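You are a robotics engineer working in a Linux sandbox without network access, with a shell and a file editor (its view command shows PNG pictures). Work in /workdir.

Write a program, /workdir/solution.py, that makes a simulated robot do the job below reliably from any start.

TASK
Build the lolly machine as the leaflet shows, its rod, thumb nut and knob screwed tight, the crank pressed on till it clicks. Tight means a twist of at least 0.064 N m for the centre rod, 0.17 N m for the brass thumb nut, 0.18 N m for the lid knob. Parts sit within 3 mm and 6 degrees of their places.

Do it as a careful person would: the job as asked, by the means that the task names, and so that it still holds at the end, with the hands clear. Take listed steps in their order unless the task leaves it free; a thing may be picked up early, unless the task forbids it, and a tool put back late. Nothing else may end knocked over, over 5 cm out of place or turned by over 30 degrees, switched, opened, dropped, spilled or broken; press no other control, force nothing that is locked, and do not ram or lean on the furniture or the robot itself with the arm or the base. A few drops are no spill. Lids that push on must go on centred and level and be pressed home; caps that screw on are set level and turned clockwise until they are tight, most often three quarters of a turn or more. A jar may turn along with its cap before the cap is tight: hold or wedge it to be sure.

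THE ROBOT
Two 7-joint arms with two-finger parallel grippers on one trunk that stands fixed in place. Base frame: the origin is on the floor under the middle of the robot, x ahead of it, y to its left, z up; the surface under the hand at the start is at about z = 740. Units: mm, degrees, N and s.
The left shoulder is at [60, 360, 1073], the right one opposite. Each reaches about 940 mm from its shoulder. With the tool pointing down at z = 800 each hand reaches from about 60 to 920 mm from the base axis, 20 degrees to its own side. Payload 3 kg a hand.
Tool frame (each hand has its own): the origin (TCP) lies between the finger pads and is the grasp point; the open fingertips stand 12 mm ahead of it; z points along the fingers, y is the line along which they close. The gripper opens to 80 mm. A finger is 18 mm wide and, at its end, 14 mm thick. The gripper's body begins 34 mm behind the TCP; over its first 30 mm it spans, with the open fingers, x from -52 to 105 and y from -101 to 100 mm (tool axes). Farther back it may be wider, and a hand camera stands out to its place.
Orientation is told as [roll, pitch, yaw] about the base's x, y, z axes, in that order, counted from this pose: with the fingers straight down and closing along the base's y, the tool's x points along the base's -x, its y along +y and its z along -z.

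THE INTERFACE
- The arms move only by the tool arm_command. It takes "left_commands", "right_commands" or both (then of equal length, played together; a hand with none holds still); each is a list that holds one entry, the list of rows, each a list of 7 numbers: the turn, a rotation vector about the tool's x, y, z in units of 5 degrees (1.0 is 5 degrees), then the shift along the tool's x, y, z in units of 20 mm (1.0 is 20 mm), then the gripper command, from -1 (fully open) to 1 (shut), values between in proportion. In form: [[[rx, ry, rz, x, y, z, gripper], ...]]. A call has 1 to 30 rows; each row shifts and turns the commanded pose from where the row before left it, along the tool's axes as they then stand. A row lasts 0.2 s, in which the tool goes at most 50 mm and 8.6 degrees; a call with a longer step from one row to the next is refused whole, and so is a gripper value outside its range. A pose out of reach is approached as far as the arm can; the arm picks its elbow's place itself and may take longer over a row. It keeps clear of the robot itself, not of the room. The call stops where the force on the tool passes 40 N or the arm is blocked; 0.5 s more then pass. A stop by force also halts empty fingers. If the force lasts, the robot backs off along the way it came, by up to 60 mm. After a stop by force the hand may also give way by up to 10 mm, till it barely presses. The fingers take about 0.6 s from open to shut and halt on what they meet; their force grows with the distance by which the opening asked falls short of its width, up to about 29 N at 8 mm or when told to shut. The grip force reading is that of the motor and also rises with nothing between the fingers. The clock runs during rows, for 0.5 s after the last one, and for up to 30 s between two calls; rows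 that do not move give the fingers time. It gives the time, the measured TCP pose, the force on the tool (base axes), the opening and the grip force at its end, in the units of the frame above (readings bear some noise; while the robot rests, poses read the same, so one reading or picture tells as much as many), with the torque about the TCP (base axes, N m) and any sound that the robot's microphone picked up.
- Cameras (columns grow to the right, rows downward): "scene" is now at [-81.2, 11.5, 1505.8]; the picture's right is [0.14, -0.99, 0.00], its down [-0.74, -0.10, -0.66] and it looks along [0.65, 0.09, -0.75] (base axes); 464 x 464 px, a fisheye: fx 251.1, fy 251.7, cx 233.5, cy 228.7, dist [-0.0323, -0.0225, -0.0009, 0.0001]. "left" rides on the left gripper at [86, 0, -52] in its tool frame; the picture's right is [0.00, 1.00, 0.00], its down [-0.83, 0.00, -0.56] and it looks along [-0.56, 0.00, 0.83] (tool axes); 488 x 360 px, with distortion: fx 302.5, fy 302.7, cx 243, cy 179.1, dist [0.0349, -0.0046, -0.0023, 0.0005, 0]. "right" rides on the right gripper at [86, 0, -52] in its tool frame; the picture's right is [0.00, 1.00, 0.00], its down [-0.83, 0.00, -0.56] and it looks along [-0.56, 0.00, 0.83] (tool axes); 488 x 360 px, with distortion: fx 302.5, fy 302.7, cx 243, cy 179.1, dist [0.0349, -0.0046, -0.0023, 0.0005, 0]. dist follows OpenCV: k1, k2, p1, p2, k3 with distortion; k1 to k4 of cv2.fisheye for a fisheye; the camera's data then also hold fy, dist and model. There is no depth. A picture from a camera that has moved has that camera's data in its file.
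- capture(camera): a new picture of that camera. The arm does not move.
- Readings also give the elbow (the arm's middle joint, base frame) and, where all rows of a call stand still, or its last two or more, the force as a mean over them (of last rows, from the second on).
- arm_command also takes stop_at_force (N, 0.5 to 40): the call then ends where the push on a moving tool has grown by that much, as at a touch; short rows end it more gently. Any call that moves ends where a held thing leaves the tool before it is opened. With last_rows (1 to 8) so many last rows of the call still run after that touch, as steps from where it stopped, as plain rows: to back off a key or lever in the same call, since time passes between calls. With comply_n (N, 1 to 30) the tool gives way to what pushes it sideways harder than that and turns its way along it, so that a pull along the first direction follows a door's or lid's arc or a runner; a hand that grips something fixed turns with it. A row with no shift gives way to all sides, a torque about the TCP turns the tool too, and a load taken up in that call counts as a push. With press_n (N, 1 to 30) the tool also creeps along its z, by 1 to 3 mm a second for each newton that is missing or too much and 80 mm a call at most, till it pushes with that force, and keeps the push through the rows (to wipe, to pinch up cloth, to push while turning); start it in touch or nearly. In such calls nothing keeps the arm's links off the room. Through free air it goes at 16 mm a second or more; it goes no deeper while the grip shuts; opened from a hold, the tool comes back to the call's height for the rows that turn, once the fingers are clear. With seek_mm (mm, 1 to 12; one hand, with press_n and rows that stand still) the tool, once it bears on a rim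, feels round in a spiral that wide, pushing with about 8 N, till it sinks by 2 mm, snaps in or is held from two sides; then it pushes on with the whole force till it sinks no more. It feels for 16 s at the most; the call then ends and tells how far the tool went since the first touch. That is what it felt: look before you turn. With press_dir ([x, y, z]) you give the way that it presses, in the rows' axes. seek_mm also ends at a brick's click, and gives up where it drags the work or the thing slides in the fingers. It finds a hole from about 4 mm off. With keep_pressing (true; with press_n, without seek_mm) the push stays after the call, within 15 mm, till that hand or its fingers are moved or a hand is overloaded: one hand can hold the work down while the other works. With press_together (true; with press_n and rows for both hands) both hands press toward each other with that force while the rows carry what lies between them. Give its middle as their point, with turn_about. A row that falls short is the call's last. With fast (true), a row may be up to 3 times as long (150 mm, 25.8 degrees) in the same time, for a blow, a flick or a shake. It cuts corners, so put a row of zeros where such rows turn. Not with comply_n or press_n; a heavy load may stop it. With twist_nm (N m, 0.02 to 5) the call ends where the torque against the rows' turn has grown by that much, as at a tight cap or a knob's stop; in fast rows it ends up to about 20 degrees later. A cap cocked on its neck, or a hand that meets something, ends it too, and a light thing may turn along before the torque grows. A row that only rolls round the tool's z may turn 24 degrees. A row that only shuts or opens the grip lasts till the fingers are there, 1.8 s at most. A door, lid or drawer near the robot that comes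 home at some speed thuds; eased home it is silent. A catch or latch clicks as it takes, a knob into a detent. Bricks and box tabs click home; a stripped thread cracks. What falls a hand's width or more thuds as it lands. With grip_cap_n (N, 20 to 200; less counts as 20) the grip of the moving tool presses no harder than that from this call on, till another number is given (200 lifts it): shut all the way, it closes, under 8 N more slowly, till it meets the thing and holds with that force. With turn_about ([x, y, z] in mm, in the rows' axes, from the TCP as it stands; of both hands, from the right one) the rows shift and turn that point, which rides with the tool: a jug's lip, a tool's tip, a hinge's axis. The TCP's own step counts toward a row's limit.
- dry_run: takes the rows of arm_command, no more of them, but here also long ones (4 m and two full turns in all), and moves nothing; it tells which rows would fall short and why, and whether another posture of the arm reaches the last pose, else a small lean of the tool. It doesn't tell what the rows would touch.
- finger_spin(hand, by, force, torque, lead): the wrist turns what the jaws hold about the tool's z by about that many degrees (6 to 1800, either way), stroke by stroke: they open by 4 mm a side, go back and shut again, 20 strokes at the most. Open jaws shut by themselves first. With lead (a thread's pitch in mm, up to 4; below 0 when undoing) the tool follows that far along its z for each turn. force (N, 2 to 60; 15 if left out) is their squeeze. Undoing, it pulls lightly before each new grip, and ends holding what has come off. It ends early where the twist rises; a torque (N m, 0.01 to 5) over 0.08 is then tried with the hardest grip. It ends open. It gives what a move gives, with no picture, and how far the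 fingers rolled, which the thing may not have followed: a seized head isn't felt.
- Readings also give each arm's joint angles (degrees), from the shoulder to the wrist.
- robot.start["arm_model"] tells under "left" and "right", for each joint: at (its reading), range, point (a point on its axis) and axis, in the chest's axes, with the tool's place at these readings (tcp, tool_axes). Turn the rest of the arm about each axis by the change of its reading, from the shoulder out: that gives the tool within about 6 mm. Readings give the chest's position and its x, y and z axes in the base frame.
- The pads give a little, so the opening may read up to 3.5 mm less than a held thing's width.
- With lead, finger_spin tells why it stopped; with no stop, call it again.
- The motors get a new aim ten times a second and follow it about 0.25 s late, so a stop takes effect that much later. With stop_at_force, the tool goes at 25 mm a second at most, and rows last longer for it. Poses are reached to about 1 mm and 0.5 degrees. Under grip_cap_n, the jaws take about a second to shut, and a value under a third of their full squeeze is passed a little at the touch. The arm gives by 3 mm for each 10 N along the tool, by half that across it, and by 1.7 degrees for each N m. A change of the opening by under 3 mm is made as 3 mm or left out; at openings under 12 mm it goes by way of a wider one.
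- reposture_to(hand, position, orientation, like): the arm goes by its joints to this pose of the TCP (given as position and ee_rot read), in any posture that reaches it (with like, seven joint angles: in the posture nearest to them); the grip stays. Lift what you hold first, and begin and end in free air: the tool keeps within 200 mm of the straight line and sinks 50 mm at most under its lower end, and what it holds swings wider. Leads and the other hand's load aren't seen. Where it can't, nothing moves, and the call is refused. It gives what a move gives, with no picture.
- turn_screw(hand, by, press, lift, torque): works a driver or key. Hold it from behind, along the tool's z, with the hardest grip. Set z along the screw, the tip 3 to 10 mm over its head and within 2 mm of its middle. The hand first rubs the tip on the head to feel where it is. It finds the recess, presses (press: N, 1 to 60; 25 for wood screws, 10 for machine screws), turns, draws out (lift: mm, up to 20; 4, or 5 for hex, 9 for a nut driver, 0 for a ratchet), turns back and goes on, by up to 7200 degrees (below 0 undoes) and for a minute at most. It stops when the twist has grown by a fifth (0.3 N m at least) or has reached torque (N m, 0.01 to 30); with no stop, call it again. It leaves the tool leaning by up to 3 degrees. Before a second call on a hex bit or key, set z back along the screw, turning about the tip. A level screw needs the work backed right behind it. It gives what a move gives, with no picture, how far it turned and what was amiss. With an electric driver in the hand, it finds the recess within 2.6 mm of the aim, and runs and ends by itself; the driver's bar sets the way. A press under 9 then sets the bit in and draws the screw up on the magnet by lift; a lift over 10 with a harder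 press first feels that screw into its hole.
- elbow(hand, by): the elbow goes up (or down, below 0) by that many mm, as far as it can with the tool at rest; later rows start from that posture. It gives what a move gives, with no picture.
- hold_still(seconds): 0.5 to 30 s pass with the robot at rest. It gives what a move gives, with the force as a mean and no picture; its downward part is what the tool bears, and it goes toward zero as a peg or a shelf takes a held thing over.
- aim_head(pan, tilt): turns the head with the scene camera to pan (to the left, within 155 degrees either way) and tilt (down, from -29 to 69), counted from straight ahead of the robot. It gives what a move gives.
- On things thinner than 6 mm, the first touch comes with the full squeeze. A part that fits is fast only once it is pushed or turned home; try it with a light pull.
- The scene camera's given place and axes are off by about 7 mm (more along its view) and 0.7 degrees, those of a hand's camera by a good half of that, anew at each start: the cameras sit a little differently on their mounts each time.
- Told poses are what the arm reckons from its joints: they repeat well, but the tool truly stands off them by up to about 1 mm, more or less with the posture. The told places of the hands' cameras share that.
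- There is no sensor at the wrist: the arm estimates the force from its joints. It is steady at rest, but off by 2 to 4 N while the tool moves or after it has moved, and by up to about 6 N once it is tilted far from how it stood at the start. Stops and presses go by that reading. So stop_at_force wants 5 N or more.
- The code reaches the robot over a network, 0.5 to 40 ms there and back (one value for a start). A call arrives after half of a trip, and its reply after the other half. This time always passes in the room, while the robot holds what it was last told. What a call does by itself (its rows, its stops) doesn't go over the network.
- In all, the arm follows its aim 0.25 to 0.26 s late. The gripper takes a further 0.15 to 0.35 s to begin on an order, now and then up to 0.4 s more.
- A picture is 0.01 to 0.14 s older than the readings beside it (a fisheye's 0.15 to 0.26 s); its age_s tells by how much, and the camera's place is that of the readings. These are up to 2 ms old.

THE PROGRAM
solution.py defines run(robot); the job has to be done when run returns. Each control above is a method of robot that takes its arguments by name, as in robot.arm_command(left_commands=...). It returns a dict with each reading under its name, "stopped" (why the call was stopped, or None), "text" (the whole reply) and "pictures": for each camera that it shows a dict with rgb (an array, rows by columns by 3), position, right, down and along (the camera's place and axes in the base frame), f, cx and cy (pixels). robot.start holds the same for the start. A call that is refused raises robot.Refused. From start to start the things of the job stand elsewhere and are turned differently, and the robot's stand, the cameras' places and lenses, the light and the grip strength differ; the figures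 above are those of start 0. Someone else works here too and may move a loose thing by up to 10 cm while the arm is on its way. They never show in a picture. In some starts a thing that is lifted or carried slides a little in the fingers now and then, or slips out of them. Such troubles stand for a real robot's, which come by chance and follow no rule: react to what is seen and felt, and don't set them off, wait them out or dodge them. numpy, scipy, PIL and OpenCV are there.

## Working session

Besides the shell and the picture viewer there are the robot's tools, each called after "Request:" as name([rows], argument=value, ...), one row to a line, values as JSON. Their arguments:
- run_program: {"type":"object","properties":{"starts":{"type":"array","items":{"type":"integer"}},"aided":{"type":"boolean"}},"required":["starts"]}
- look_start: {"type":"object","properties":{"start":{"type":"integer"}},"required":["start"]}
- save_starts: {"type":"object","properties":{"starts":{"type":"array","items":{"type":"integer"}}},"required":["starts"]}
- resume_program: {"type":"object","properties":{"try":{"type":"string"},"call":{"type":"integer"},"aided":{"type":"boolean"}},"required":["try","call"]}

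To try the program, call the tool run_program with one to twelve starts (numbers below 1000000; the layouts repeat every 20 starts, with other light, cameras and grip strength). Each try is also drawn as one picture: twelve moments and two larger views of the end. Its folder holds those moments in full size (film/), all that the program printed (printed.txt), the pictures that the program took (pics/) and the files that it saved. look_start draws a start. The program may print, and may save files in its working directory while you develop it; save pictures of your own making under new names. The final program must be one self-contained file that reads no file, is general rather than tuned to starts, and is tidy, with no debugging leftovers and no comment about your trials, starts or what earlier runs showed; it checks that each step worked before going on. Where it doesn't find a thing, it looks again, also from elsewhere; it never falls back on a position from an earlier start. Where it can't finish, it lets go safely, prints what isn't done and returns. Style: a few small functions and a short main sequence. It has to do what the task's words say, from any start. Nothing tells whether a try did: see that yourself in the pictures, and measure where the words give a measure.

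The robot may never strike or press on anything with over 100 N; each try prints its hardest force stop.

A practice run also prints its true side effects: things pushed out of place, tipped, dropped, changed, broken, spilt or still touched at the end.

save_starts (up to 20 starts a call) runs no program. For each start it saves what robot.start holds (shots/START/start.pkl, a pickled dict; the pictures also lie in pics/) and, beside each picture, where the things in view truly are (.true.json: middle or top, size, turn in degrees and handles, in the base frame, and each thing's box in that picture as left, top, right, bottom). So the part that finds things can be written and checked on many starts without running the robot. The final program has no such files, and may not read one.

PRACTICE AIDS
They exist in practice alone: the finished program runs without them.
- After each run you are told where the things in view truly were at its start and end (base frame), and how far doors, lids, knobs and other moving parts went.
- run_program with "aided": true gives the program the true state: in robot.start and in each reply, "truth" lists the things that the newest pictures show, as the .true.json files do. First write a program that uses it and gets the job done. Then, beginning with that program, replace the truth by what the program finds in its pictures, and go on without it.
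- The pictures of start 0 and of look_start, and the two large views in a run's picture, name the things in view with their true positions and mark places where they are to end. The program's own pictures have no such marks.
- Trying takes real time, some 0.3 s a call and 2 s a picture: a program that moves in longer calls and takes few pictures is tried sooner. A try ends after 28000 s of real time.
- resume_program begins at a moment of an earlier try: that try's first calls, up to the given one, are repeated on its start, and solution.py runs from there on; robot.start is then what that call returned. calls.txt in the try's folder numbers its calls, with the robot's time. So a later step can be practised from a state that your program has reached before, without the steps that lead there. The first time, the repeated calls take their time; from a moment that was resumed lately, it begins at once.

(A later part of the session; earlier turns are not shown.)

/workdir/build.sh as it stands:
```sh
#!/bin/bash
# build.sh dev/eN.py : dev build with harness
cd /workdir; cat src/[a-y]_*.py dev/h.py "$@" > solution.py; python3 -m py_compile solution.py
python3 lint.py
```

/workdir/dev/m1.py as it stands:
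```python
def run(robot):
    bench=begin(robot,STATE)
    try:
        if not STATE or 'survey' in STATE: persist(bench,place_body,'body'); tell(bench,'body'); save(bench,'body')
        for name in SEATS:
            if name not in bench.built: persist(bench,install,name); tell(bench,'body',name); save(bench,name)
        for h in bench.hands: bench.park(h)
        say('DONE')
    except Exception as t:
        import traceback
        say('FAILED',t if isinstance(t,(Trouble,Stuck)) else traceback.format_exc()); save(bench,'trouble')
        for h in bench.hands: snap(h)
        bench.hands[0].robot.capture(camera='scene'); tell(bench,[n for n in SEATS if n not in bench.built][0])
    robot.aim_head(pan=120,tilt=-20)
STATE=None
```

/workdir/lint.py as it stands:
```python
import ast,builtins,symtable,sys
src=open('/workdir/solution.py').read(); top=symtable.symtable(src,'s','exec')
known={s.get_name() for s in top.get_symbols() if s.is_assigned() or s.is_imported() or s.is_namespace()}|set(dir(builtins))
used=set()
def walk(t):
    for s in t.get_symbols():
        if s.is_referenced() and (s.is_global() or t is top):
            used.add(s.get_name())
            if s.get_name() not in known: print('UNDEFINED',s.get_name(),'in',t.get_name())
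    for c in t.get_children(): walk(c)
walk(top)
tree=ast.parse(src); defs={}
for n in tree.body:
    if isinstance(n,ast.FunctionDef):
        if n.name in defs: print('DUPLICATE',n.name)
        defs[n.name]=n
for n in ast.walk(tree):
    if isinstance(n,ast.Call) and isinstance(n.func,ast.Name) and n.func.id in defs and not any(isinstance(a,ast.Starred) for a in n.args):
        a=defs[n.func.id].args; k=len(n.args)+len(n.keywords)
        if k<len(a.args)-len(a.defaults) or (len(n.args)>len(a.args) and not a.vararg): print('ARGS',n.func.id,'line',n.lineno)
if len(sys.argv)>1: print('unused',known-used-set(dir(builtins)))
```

```bash
cd /workdir && ./build.sh dev/m1.py && time ./p2 tmp/u3.py 0 20 | cut -c1-220
```

```text
0 moved [500.  45.] -30 31s move dish 29/43
1 moved [530.  60.] -75 32s 
2 moved [695. -30.] -105 14s 
3 moved [515. -90.] -30 29s nut 2/54
4 moved [ 635. -225.] -165 19s 
5 moved [650. -30.] -45 4s 
6 moved [635. -30.] -120 46s move crank 19/28
7 moved [545. -60.] -30 7s 
8 moved [560.   0.] -45 4s 
9 stay [577. -93.] -170 2s 
10 moved [680. 165.] -150 24s chute 2/32
11 moved [695. 240.] -165 73s move chute 0/42 SKEW w27; move lid 55/57
12 moved [605.  75.] -150 32s move crank 12/22
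13 moved [545. 150.] 165 22s 
14 moved [560. -60.] -45 31s move nut 20/39
15 stay [ 538. -133.] -86 2s crank 1/27
16 moved [650. -90.] -135 5s 
17 stay [677.  -6.] -161 2s 
18 stay [616.  87.] -90 17s move crank 29/37
19 moved [650.   0.] -75 43s move crank 29/30
real	4m15.112s
user	8m11.726s
sys	0m3.013s
```

```bash
cd /workdir && cat src/a_head* src/b_shape* src/c_parts* src/e_arm* src/f_hand*
```

```text
"""Builds the lolly machine with two arms.

Poses are 4x4 matrices in the base frame, in mm. Parts are found by colour, then measured by fitting the
edges of their models to hand-camera pictures: on the table before each grip, in the fingers before each
insertion, and in the machine afterwards.
"""
import collections
import contextlib
import copy
import functools
import itertools

import cv2
import numpy as np
from scipy.spatial import ConvexHull
from scipy.spatial.transform import Rotation, Slerp

TABLE = 740.0
UP = np.array([0.0, 0.0, 1.0])
DOWN = np.diag([-1.0, 1.0, -1.0, 1.0])


# ---------------------------------------------------------------- poses

def unit(v):
    return v / np.maximum(np.linalg.norm(v, axis=-1, keepdims=True), 1e-9)


def shift(x=0.0, y=0.0, z=0.0):
    pose = np.eye(4)
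    pose[:3, 3] = x, y, z
    return pose


def turn(x=0.0, y=0.0, z=0.0):
    """The turn by a rotation vector in degrees."""
    pose = np.eye(4)
    pose[:3, :3] = cv2.Rodrigues(np.radians([x, y, z]))[0]
    return pose


def nudge(six):
    return shift(*six[:3]) @ turn(*six[3:])


def as_six(pose):
    return np.r_[pose[:3, 3], Rotation.from_matrix(pose[:3, :3]).as_rotvec(degrees=True)]


def inv(pose):
    return np.linalg.inv(pose)


def carry(pose, points):
    return np.asarray(points, float) @ pose[:3, :3].T + pose[:3, 3]


def yaw_of(pose):
    return np.degrees(np.arctan2(pose[1, 0], pose[0, 0]))


def wrap(angle):
    return (angle + 180) % 360 - 180


def on_table(x, y, yaw=0.0):
    return shift(x, y, TABLE) @ turn(z=yaw)


def tool(x=0.0, y=0.0, z=0.0, yaw=0.0, tilt=0.0):
    """A tool pose. At yaw 0 the camera is on the -x side; a positive tilt brings it up over the fingers."""
    return shift(x, y, z) @ turn(z=yaw) @ turn(y=tilt) @ DOWN


def between(poses, marks, wanted):
    """Interpolates poses that stand at rising marks."""
    poses = np.array(poses)
    result = np.tile(np.eye(4), (len(wanted), 1, 1))
    result[:, :3, :3] = Slerp(marks, Rotation.from_matrix(poses[:, :3, :3]))(np.minimum(wanted, marks[-1])).as_matrix()
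    result[:, :3, 3] = np.transpose([np.interp(wanted, marks, column) for column in poses[:, :3, 3].T])
    return result


def grid(*steps):
    """All nudges made of the given lists of three shifts and three turns."""
    six = np.array(list(itertools.product(*steps, *[[0.0]] * (6 - len(steps)))))
    poses = np.tile(np.eye(4), (len(six), 1, 1))
    poses[:, :3, 3], poses[:, :3, :3] = six[:, :3], Rotation.from_rotvec(six[:, 3:], degrees=True).as_matrix()
    return poses


def span(half, step):
    return np.arange(-half, half + step / 2, step)


# ---------------------------------------------------------------- solid models

def lathe(*profile, sides=36):
    """A solid of revolution, as rings of vertices; the (radius, height) profile runs counter-clockwise."""
    angles = (np.arange(sides) + 0.5) * 2 * np.pi / sides
    return np.array([np.c_[r * np.cos(angles), r * np.sin(angles), np.full(sides, z)] for r, z in profile])


def loft(*levels):
    """A solid through (outline, height) levels, from the bottom up; outlines run counter-clockwise."""
    rings = [np.c_[outline, np.full(len(outline), z)] for outline, z in levels]
    bottom, top = (np.broadcast_to(0.8 * ring[0] + 0.2 * ring.mean(0), ring.shape) for ring in (rings[0], rings[-1]))
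    return np.array([bottom, *rings, top])


def rectangle(x0, x1, y0, y1):
    return np.array([(x0, y0), (x1, y0), (x1, y1), (x0, y1)], float)


def box(x0, x1, y0, y1, z0, z1):
    return loft((rectangle(x0, x1, y0, y1), z0), (rectangle(x0, x1, y0, y1), z1))


def squircle(half, power=4.0, sides=40):
    angles = (np.arange(sides) + 0.5) * 2 * np.pi / sides
    rays = np.c_[np.cos(angles), np.sin(angles)]
    return half * rays / (np.abs(rays) ** power).sum(1, keepdims=True) ** (1 / power)


def mirrored(solid):
    return [solid, solid[:, ::-1] * (-1, 1, 1)]


class Shape:
    """A union of solids: its triangles, and points along its edges with the normals of both faces."""

    def __init__(self, *solids, rounding=0.0, spacing=2.0, dark=False):
        self.solids, self.dark, edges, triangles = solids, dark, [], []
        for rings in solids:
            following = np.roll(rings, -1, 1)
            a, b, c, d = rings[:-1], following[:-1], following[1:], rings[1:]
            normal = unit(np.cross(c - a, d - b))
            first = 0 if np.allclose(rings[0], rings[-1]) else 1
            edges += [np.stack([a, b, normal, np.roll(normal, 1, 0)], -2)[first:].reshape(-1, 4, 3),
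                      np.stack([a, d, normal, np.roll(normal, 1, 1)], -2).reshape(-1, 4, 3)]
            triangles += [np.stack(corners, -2).reshape(-1, 3, 3) for corners in ((a, b, c), (a, c, d))]
        edges, triangles = np.concatenate(edges), np.concatenate(triangles)
        area = np.linalg.norm(np.cross(triangles[:, 1] - triangles[:, 0], triangles[:, 2] - triangles[:, 0]), axis=1)
        self.triangles = triangles[area > 1e-6]
        length = np.linalg.norm(edges[:, 1] - edges[:, 0], axis=1)
        flat = (edges[:, 2] * edges[:, 3]).sum(1)
        count = np.where((length > 1e-6) & (flat < 0.9999), np.maximum(np.round(length / spacing), 1), 0).astype(int)
        which = np.repeat(np.arange(len(edges)), count)
        along = (np.arange(len(which)) - np.repeat(np.cumsum(count) - count, count) + 0.5) / count[which]
        run = edges[which, 1] - edges[which, 0]
        self.points, self.tangents = edges[which, 0] + run * along[:, None], unit(run)
        self.normals, self.sharp, self.rounding = edges[which, 2:], flat[which] < 0.88, rounding
        self.corners = self.normals.sum(1) / np.maximum(1 + flat[which, None], 0.5)
        vertices = self.triangles.reshape(-1, 3)
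        self.hull = vertices[ConvexHull(vertices).vertices]
        self.middle = (self.points.min(0) + self.points.max(0)) / 2
        self.radius = np.linalg.norm(self.points - self.middle, axis=1).max()

    def scatter(self, count, up=None):
        """Points strewn over the surface, or over the faces that are turned up."""
        a, b, c = np.moveaxis(self.triangles, 1, 0)
        normals, random = np.cross(b - a, c - a), np.random.default_rng(0)
        area = np.linalg.norm(normals, axis=1) * (1 if up is None else np.maximum(unit(normals) @ up, 0) ** 2)
        return (random.dirichlet((1, 1, 1), (count, 1)) @ random.choice(self.triangles, count, p=area / area.sum()))[:, 0]

    def spread_points(self):
        """A few points that cover the shape evenly."""
        chosen = self.points[:1]
        for _ in range(int(8 + self.radius / 3)):
            chosen = np.r_[chosen, [self.points[np.linalg.norm(self.points[:, None] - chosen, axis=2).min(1).argmax()]]]
        return chosen

    def outline(self, pose):
        """The creases and contours that face the origin: their points, tangents, and points just off them."""
        sight = unit(inv(pose)[:3, 3] - self.points)
        facing = np.einsum('nij,nj->ni', self.normals, sight) > 0.02
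        contour = facing[:, 0] != facing[:, 1]
        seen = contour | (facing[:, 0] & self.sharp)
        points, tangents, corners = self.points[seen], self.tangents[seen], self.corners[seen]
        aside = unit(np.cross(sight[seen], tangents))
        jut = (corners * aside).sum(1, keepdims=True) * contour[seen, None]
        return points - self.rounding * (jut - np.sign(jut)) * aside, tangents, points + 0.2 * corners


def hidden(points, blockers):
    """Which points lie behind one of the (shape, pose) blockers, seen from the origin."""
    result, directions = np.zeros(len(points), bool), unit(points)
    for shape, pose in blockers:
        near = ~result & (np.linalg.norm(np.cross(directions, carry(pose, shape.middle)), axis=1) < shape.radius + 1)
        if near.any():
            a, b, c = np.moveaxis(carry(pose, shape.triangles), 1, 0).astype(np.float32)
            normal = np.cross(b - a, c - a)
            depth = (normal * a).sum(1)
            a, b, c, normal, depth = (v[depth < 0] for v in (a, b, c, normal, depth))
            rays = points[near].astype(np.float32)
            covered = rays @ normal.T < depth
            for p, q in ((a, b), (b, c), (c, a)):
                covered &= rays @ np.cross(p, q).T <= 0
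            result[near] = covered.any(1)
    return result


class Wire:
    """Straight edges that hide nothing and show from any side."""
    middle, radius, dark = np.zeros(3), -1.0, False

    def __init__(self, *lines):
        self.points = np.concatenate([np.linspace(a, b, 12) for a, b in lines])
        self.tangents = np.repeat(unit(np.diff(lines, axis=1))[:, 0], 12, 0)

    def outline(self, _pose):
        return self.points, self.tangents, self.points


# ---------------------------------------------------------------- the kit
# Each part has its own frame as it sits in the machine: z up from its underside, the front toward -y.

def ring(*profile):
    return lathe(*profile, profile[0])


def forward(solid, height=0.0):
    """Lays a solid of revolution so that its axis points to the front."""
    return carry(shift(z=height) @ turn(x=90), solid)


def body_solids():
    half = [(23, -111), (28, -109), (32.3, -105), (57.3, -50.5), (57.3, 47.5), (54.3, 54.5), (47.3, 57.5)]
    foot = np.array(half + [(-x, y) for x, y in half[::-1]])
    rail = np.array([(29.8, -59.2), (29.8, -50.5), (25.8, -50.5), (25.8, -56.3), (21, -56.3), (21, -59.2)])
    return [loft((foot, 0), (foot, 7.7)),
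            loft((squircle(51), 7.7), (squircle(43.2), 24.5), (squircle(39.8), 93), (squircle(33), 105)),
            box(-29.8, 29.8, -50.5, -38, 7.7, 81.8), box(-29.8, 29.8, -59.2, -50.5, 7.7, 26.5),
            *mirrored(loft((rail, 26.5), (rail, 81.8))),
            carry(shift(y=-86.3), ring((17.3, 7.7), (19.8, 7.7), (19.8, 13.4), (17.3, 13.4))),
            lathe((2.9, 105), (2.9, 116.4), (0, 116.4), sides=16)]


def globe_profile():
    angles = np.linspace(-1, 1, 13) * np.arccos(0.6)
    return [(30, 0), *zip(50 * np.cos(angles), 50 + 50 * np.sin(angles)), (30, 100), (27.1, 100), (27.1, 91)]


def holder_solids():
    slot = [box(-29.8, 29.8, 5, 12.8, 7, 28), *mirrored(box(25.9, 29.8, -4.5, 5, 7, 28))]
    return [box(-120, 70, -24.8, 24.8, 0, 7.3), box(70, 120, -30, 30, 0, 35),
            *(solid + (x, 0, 0) for x in (-80, 10) for solid in slot)]


SHAPES = {
    'leaflet': Shape(loft((rectangle(-210, 210, -96, 96), 0), (rectangle(-210, 210, 50, 60), 265)), spacing=8),
    'holder': Shape(*holder_solids(), spacing=4),
    'body': Shape(*body_solids()),
    'dish': Shape(lathe((0, 0), (16, 0), (17, 10), (21, 17.4), (20, 17.4), (16, 10), (14.7, 1.9), (0, 1.9))),
    'chute': Shape(box(-25, 25, -2.3, 2.3, 0, 28), box(-13.9, 13.9, -19.5, -2.3, 22, 24),
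                   *mirrored(box(11, 13.9, -19.5, -2.3, 5.6, 22)), rounding=0.5),
    'coin': Shape(box(-25, 25, -2.5, 2.5, 0, 46),
                  forward(lathe((14, 2.5), (14, 13.5), (4, 13.5), (4, 20.9), (0, 20.9)), 18), rounding=0.5),
    'crank': Shape(box(-19.4, 19.4, -22, -10.4, -4.5, 4.5),
                   forward(lathe((4, 10.4), (4, 0), (8.1, 0), (8.1, 10.4), (0, 10.4))), rounding=1.6),
    'rod': Shape(lathe((0, 0), (6, 0), (6, 126), (3.7, 126), (3.7, 184), (0, 184), sides=20)),
    'bowl': Shape(ring((6.6, 0), (32.4, 0), (32.4, 32.5), (29, 32.5), (29, 4), (6.6, 4))),
    'rotor': Shape(ring((6.6, 0), (27.4, 0), (27.4, 10), (10.9, 10), (10.9, 20), (6.6, 20))),
    'guard': Shape(ring((6.6, 0), (27.4, 0), (27.4, 2.6), (10.9, 2.6), (10.9, 16.8), (6.6, 16.8))),
    'seat': Shape(ring((25.3, 0), (28.5, 0), (28.5, 5.5), (34, 5.5), (34, 15.5), (30.7, 15.5), (30.7, 9.2), (25.3, 9.2)), dark=True),
    'globe': Shape(lathe(*globe_profile())),
    'plate': Shape(ring((4.8, 0), (25.5, 0), (25.5, 6.2), (29.9, 6.2), (29.9, 8.9), (10.9, 8.9), (10.9, 16.9), (4.8, 16.9))),
    'nut': Shape(ring((4.2, 0), (11.7, 0), (11.7, 14.2), (4.2, 14.2))),
    'lid': Shape(ring((4.8, 0), (34, 0), (34, 11), (33.2, 16.5), (31, 21.3), (25, 26.2), (15, 30.1), (4.8, 32.2))),
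    'knob': Shape(lathe((0, 0), (9.6, 0), (9.6, 6), (13.9, 6), (13.9, 18.9), (11.8, 21), (0, 21)), spacing=1, dark=True),
}
BARE, RED, BLUE, YELLOW, BLACK, WOOD, GREY, UNSEEN = range(8)
COLOURS = dict.fromkeys(SHAPES, GREY) | {'holder': WOOD, 'body': RED, 'bowl': RED, 'lid': RED, 'guard': BLUE, 'coin': YELLOW,
                                         'rotor': YELLOW, 'nut': YELLOW, 'seat': BLACK, 'knob': BLACK}
FINGER = Shape(box(-9.3, 9.6, -0.2, 15.5, -6.8, 10.5),
               loft(*[(rectangle(-11.5, 11.5, 10, 29), z) for z in (-37, -22)], (rectangle(-9.5, 9.5, 7, 17), -6)), spacing=20)


def pad_edges(width):
    """The straight edges of both finger pads, in the tool frame."""
    lines = np.array([((9, 1.5, 9.4), (9, 8, 9.4)), ((9, 9.35, 8.4), (9, 9.43, -4.6)),
                      ((7.5, 7.97, -6.13), (-6, 7.97, -6.13)), ((-7.56, 1.5, -6.13), (-7.56, 7, -6.13))]) + (0, width / 2, 0)
    return Wire(*lines, *lines * (1, -1, 1))


SEATS = {'dish': shift(0, -86.3, 7.7), 'chute': shift(0, -53.3, 26.2), 'coin': shift(0, -53.3, 54.1),
         'crank': shift(0, -66.8, 71.7), 'rod': shift(z=105), 'bowl': shift(z=105), 'rotor': shift(z=109),
         'guard': shift(z=129), 'seat': shift(z=132.8), 'globe': shift(z=141.9), 'plate': shift(z=235.8),
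         'nut': shift(z=252.8), 'lid': shift(z=239.8), 'knob': shift(z=272)}
SLOTS = {'coin': shift(10, 2.2, 7.6) @ turn(x=2), 'rod': shift(95, 0, 6)}
REVERSIBLE = ('crank', 'globe', 'nut')
KEYED = ('leaflet', 'holder', 'body', 'chute', 'coin', 'crank')

# The tool's pose in the part's frame, the width between the pads, how much wider they come down, and how their
# shutting turns the part.
Grip = collections.namedtuple('Grip', 'pose width play skew', defaults=[12, np.eye(4)])

# How a part may be held to fit it. At the globe seat the inner finger has to come down over the ledge, not beside it.
GRIPS = {
    'dish': [Grip(tool(z=19, yaw=90, tilt=-22), 42)],
    'chute': [Grip(tool(0, 0, *pose), 50) for pose in ((27, 90, 0), (27, 90, 14), (28.5, -90, 20))],
    'coin': [Grip(tool(z=46.5), 5), *(Grip(tool(0, 0, 42, yaw, tilt), 50) for yaw, tilt in ((90, 20), (-90, 0)))],
    'crank': [Grip(tool(0, -16.5, 0, yaw, tilt) @ shift(z=-9), 40) for yaw, tilt in ((90, 0), (-90, 20))],
    'rod': [Grip(tool(z=166), 7.5)],
    'bowl': [Grip(tool(0, y, 28, tilt=45) @ shift(z=-5), 3.5) for y in (-30.2, 30.2)],
    'rotor': [Grip(tool(z=24, tilt=45) @ shift(z=-3), 22)],
    'guard': [Grip(tool(z=17, tilt=45) @ shift(z=-3), 22)],
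    'seat': [Grip(tool(0, y, 22.7, tilt=45) @ shift(z=-3), 3, 6) for y in (-32.2, 32.2)],
    'globe': [Grip(tool(z=102, tilt=tilt) @ shift(z=-3), 60) for tilt in (40, -40)],
    'plate': [Grip(tool(z=z, tilt=tilt), 22) for z, tilt in ((22.5, 0), (24.5, -25), (24.5, 25))],
    'nut': [Grip(tool(z=14.5), 23)],
    'lid': [Grip(tool(z=z, tilt=tilt), 68) for z, tilt in ((15, 0), (16.5, -15), (16.5, 15))],
    'knob': [Grip(tool(z=17), 28)],
}


@functools.cache
def machine_shape(*parts):
    return Shape(*SHAPES['body'].solids, *(carry(SEATS[name], solid) for name in parts for solid in SHAPES[name].solids))


# The room that the larger things take, as boxes (x, y, half width, half depth, top, its slope) in their frames.
BOXES = {'body': [(0, -4, 58, 62, 8), (0, -76, 48, 10, 8), (0, -98, 38, 13, 14), (0, 0, 45, 45, 117), (0, -52, 30, 8, 82)],
         'holder': [(0, 0, 120, 25, 8), (95, 0, 25, 30, 35), (-80, 4, 30, 9, 28), (10, 4, 30, 9, 28)],
         'leaflet': [(0, -30, 214, 156, 135, 61), (0, 73, 214, 27, 268)]}


# ---------------------------------------------------------------- arm geometry

def hand_spheres(opening):
    """The gripper's bulk as (x, y, z, radius) in the tool frame."""
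    y = opening / 2
    half = [(0, y + 7, 3, 10), (0, y + 15, -12, 11), (0, y + 19, -28, 12), (0, 16, -58, 23), (0, 48, -58, 23),
            (0, 80, -58, 23), (0, 25, -85, 32), (0, 72, -82, 31), (0, 50, -135, 36), (0, 84, -138, 33)]
    middle = [(-36, 0, -66, 25), (95, 0, -68, 21), (62, 0, -84, 18), (0, 0, -140, 50), (0, 0, -195, 55), (0, 0, -255, 55)]
    return np.array(half + [(a, -b, c, r) for a, b, c, r in half] + middle, float)


def hand_corners(opening):
    """The points of the gripper and wrist that would meet the table first, in the tool frame."""
    quarter = np.array([(9, opening / 2 + 12, 12), (20, 104, -35), (32, 104, -100), (70, 90, -205)])
    return np.array([(-54, y, -47) for y in (-20, 20)] + [(98, y, -50) for y in (-16, 16)]
                    + [corner * (x, y, 1) for corner in quarter for x in (-1, 1) for y in (-1, 1)])


class Arm:
    """The kinematics of one arm; its methods take many postures or poses at once."""

    def __init__(self, side, start):
        model, chest = start['arm_model'][side], np.array(start['chest position'])
        self.at, self.range = np.array(model['at']), np.array(model['range'])
        self.pivots, self.axes = np.array(model['point']) + chest, unit(np.array(model['axis']))
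        self.tool = shift(*(model['tcp'] + chest))
        self.tool[:3, :3] = np.transpose(model['tool_axes'])
        self.outward = np.sign(self.pivots[0, 1])
        self.rest = tool(330, 600 * self.outward, TABLE + 300, 20 * self.outward)
        self.rest_joints = self.postures([self.rest])[0][0]
        self.rest_bulk = self.spheres(self.rest_joints[None], 80)[0]

    def links(self, joints):
        """How each link has moved from the model's posture."""
        steps = np.tile(np.eye(4), (len(joints), 7, 1, 1))
        turns = ((joints - self.at)[..., None] * self.axes).reshape(-1, 3)
        steps[..., :3, :3] = Rotation.from_rotvec(turns, degrees=True).as_matrix().reshape(-1, 7, 3, 3)
        steps[..., :3, 3] = self.pivots - np.einsum('nkij,kj->nki', steps[..., :3, :3], self.pivots)
        return np.stack(list(itertools.accumulate(np.moveaxis(steps, 1, 0), np.matmul)), 1)

    def postures(self, poses, near=None):
        """Joint angles for tool poses, elbow up or near a posture, and the degrees left to the joints' limits."""
        poses = np.array(poses)
        joints = np.zeros((len(poses), 7)) + ([0, 20, 0, 115, 0, 45, 0] if near is None else near)
        if near is None:
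            wrist = poses[:, :3, 3] - 205 * poses[:, :3, 2] - self.pivots[0]
            bearing = np.degrees(np.arctan2(wrist[:, 1], wrist[:, 0]))
            yaw = np.degrees(np.arctan2(-poses[:, 0, 1], poses[:, 1, 1]))
            joints[:, 0], joints[:, 6] = -self.outward * bearing, self.outward * (yaw - bearing)
        for _ in range(14):
            links = self.links(joints)
            tool = links[:, -1] @ self.tool
            miss = np.c_[(poses - tool)[:, :3, 3] / 300,
                         Rotation.from_matrix(poses[:, :3, :3] @ tool[:, :3, :3].transpose(0, 2, 1)).as_rotvec()]
            axes = np.einsum('nkij,kj->nki', links[..., :3, :3], self.axes)
            pivots = np.einsum('nkij,kj->nki', links[..., :3, :3], self.pivots) + links[..., :3, 3]
            slopes = np.concatenate([np.cross(axes, tool[:, None, :3, 3] - pivots) / 300, axes], -1)
            eased = slopes * np.array([1, 1, 0.15, 1, 1, 1, 1])[:, None]
            step = eased @ np.linalg.solve(slopes.transpose(0, 2, 1) @ eased + 0.002 * np.eye(6), miss[..., None])
            joints += np.degrees(step[..., 0]) / np.maximum(2 * abs(step).max(1), 1)
        if near is None:
            joints = self.range.mean(1) + wrap(joints - self.range.mean(1))
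        slack = np.minimum(joints - self.range[:, 0], self.range[:, 1] - joints).min(1)
        return joints, np.where(abs(miss).max(1) < 0.005, np.minimum(slack, joints[:, 3] - 35), -99)

    def spheres(self, joints, opening, load=()):
        """The bulk of forearm, hand and load as (x, y, z, radius) in the base frame."""
        elbow, wrist, inward = self.pivots[3], self.pivots[5], -self.outward * self.axes[5]
        forearm = np.array([(*(wrist + along * (elbow - wrist) + aside * inward), radius) for along, aside, radius in
                            [(0, 0, 62), (0, 70, 58), (0.3, 55, 62), (0.6, 0, 100), (1, 0, 120)]])
        knuckle = np.array([(*(wrist + carry(self.tool, (0, 0, -205))) / 2, 60)])
        links = self.links(joints)
        groups = [(links[:, -1] @ self.tool, np.array([*hand_spheres(opening), *load])),
                  (links[:, 5], knuckle), (links[:, 4], forearm)]
        return np.concatenate([moved_spheres(poses, local) for poses, local in groups], 1)


def moved_spheres(poses, spheres):
    centres = np.einsum('nij,kj->nki', poses[:, :3, :3], spheres[:, :3]) + poses[:, None, :3, 3]
    return np.concatenate([centres, np.broadcast_to(spheres[:, 3:], (*centres.shape[:2], 1))], -1)


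# ---------------------------------------------------------------- moving a hand

class Trouble(Exception):
    """A step did not go as it should."""


class Slip(Trouble):
    """A part has left the fingers."""

    def __init__(self, name, pose):
        super().__init__(f'the {name} slipped out of the fingers')
        self.name, self.pose = name, pose


class Hand(Arm):
    """One arm with its gripper and camera, and its latest readings."""

    def __init__(self, robot, side):
        super().__init__(side, robot.start)
        self.robot, self.side = robot, side
        self.read(robot.start)
        self.opening, self.load, self.held, self.origin = 80, None, None, None
        picture = robot.start['pictures'][side]
        camera = shift(*picture['position'])
        camera[:3, :3] = Rotation.from_matrix(np.transpose([picture[k] for k in ('right', 'down', 'along')])).as_matrix()
        self.mount = inv(self.pose) @ camera

    def read(self, reply):
        position, angles, self.joints, self.force, self.torque, self.width = (
            np.array(reply[f'{self.side}_{key}'], float)
            for key in ('position', 'ee_rot', 'joint angles', 'contact_force', 'wrist_torque', 'width'))
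        self.pose = shift(*position) @ turn(z=angles[2]) @ turn(y=angles[1]) @ turn(x=angles[0]) @ DOWN
        self.text, self.stopped = reply['text'], reply['stopped']

    def call(self, control, **arguments):
        try:
            self.read(getattr(self.robot, control)(**arguments))
        except self.robot.Refused as refusal:
            raise Trouble(f'the robot refused a move: {refusal}') from refusal
        if self.load and (self.width < 1 or 'left the tool' in self.text):
            name, self.load = self.load, None
            raise Slip(name, self.pose @ self.held)

    def play(self, steps, **options):
        """Plays steps (three shifts and three turns each, in the tool's axes) until the robot stops them."""
        rows = [[*map(float, (*step[3:] / 5, *step[:3] / 20, 1 - self.opening / 40))] for step in steps]
        for first in range(0, len(rows), 30):
            self.call('arm_command', **{f'{self.side}_commands': [rows[first:first + 30]]}, **options)
            if self.stopped:
                break
        return self.stopped

    def move(self, *poses, speed=240.0, **options):
        """Goes through the poses, easing in and out, at up to `speed` mm a second. Tells why it stopped, if it did."""
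        path = [self.pose, *poses]
        legs = np.linalg.norm([as_six(inv(a) @ b).reshape(2, 3) for a, b in itertools.pairwise(path)], axis=2)
        marks = np.r_[0, np.cumsum((legs / (speed / 5, min(speed / 12, 8.3))).max(1) + 1e-4)]
        count = np.arange(1, int(marks[-1] + min(marks[-1], speed / 100) + 1) + 1)
        pace = np.minimum(np.minimum(count, count[::-1]), 1 + speed / 100)
        stations = between(path, marks, np.r_[0, np.cumsum(pace)] * marks[-1] / pace.sum())
        return self.play([as_six(inv(a) @ b) for a, b in itertools.pairwise(stations)], **options)

    def stay(self, rows=2, **options):
        return self.play(np.zeros((rows, 6)), **options)

    def miss(self, pose):
        """How far the tool is from a pose, in mm and degrees."""
        return np.linalg.norm(as_six(inv(self.pose) @ pose))

    def reach(self, *poses, speed=240.0):
        """Goes through free air."""
        if self.move(*poses, speed=speed) or self.miss(poses[-1]) > 8 and (self.stay(4) or self.miss(poses[-1]) > 12):
            debug('held up', '', None, None, as_six(inv(self.pose) @ poses[-1]), self.joints)
            raise Trouble(f'the {self.side} hand was held up: {self.stopped or "out of reach"}')

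    def settle(self, pose, speed=100.0):
        """Goes through free air and takes out what is left of the error."""
        for _ in range(4):
            self.reach(pose, speed=speed)
            if self.miss(pose) < 0.4:
                break

    def grip(self, opening):
        self.opening = opening
        self.stay(1)

    def drifted(self):
        """Whether the elbow has wandered far from the place that plans assume for it."""
        elbows = self.links(np.array([self.joints, self.postures([self.pose])[0][0]]))[:, 2] @ (*self.pivots[3], 1)
        return np.linalg.norm(elbows[0] - elbows[1]) > 110

    def load_spheres(self):
        if not self.load:
            return []
        return [(*point, 4) for point in carry(self.held, SHAPES[self.load].spread_points)]

    def bulk(self):
        return self.spheres(self.joints[None], self.width, self.load_spheres())[0]

    def fingers(self):
        return [turn(z=angle) @ shift(y=self.width / 2) for angle in (0, 180)]

    def look(self):
        self.stay(1)
        picture = self.robot.capture(camera=self.side)['pictures'][self.side]
        return View(picture, self.pose @ self.mount, [(FINGER, self.pose @ finger) for finger in self.fingers()])

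    def route(self, goal, height):
        """Poses and postures on the way across at a height, from over the hand to over the goal; None if out of reach."""
        rise, fall = (np.linspace(pose, shift(z=max(height - pose[2, 3], 0)) @ pose, 5) for pose in (self.pose, goal))
        rising, rise_slack = self.postures(rise, self.joints)
        falling, fall_slack = self.postures(fall, self.postures([goal])[0][0])
        joints = np.linspace(rising[-1], falling[-1], 26)
        poses = self.links(joints)[:, -1] @ self.tool
        poses[:, 2, 3] = np.linspace(rise[-1, 2, 3], fall[-1, 2, 3], 26)
        poses[[0, -1]] = rise[-1], fall[-1]
        return (poses, self.postures(poses, joints)[0]) if min(*rise_slack[1:], *fall_slack) > -5 else None
```

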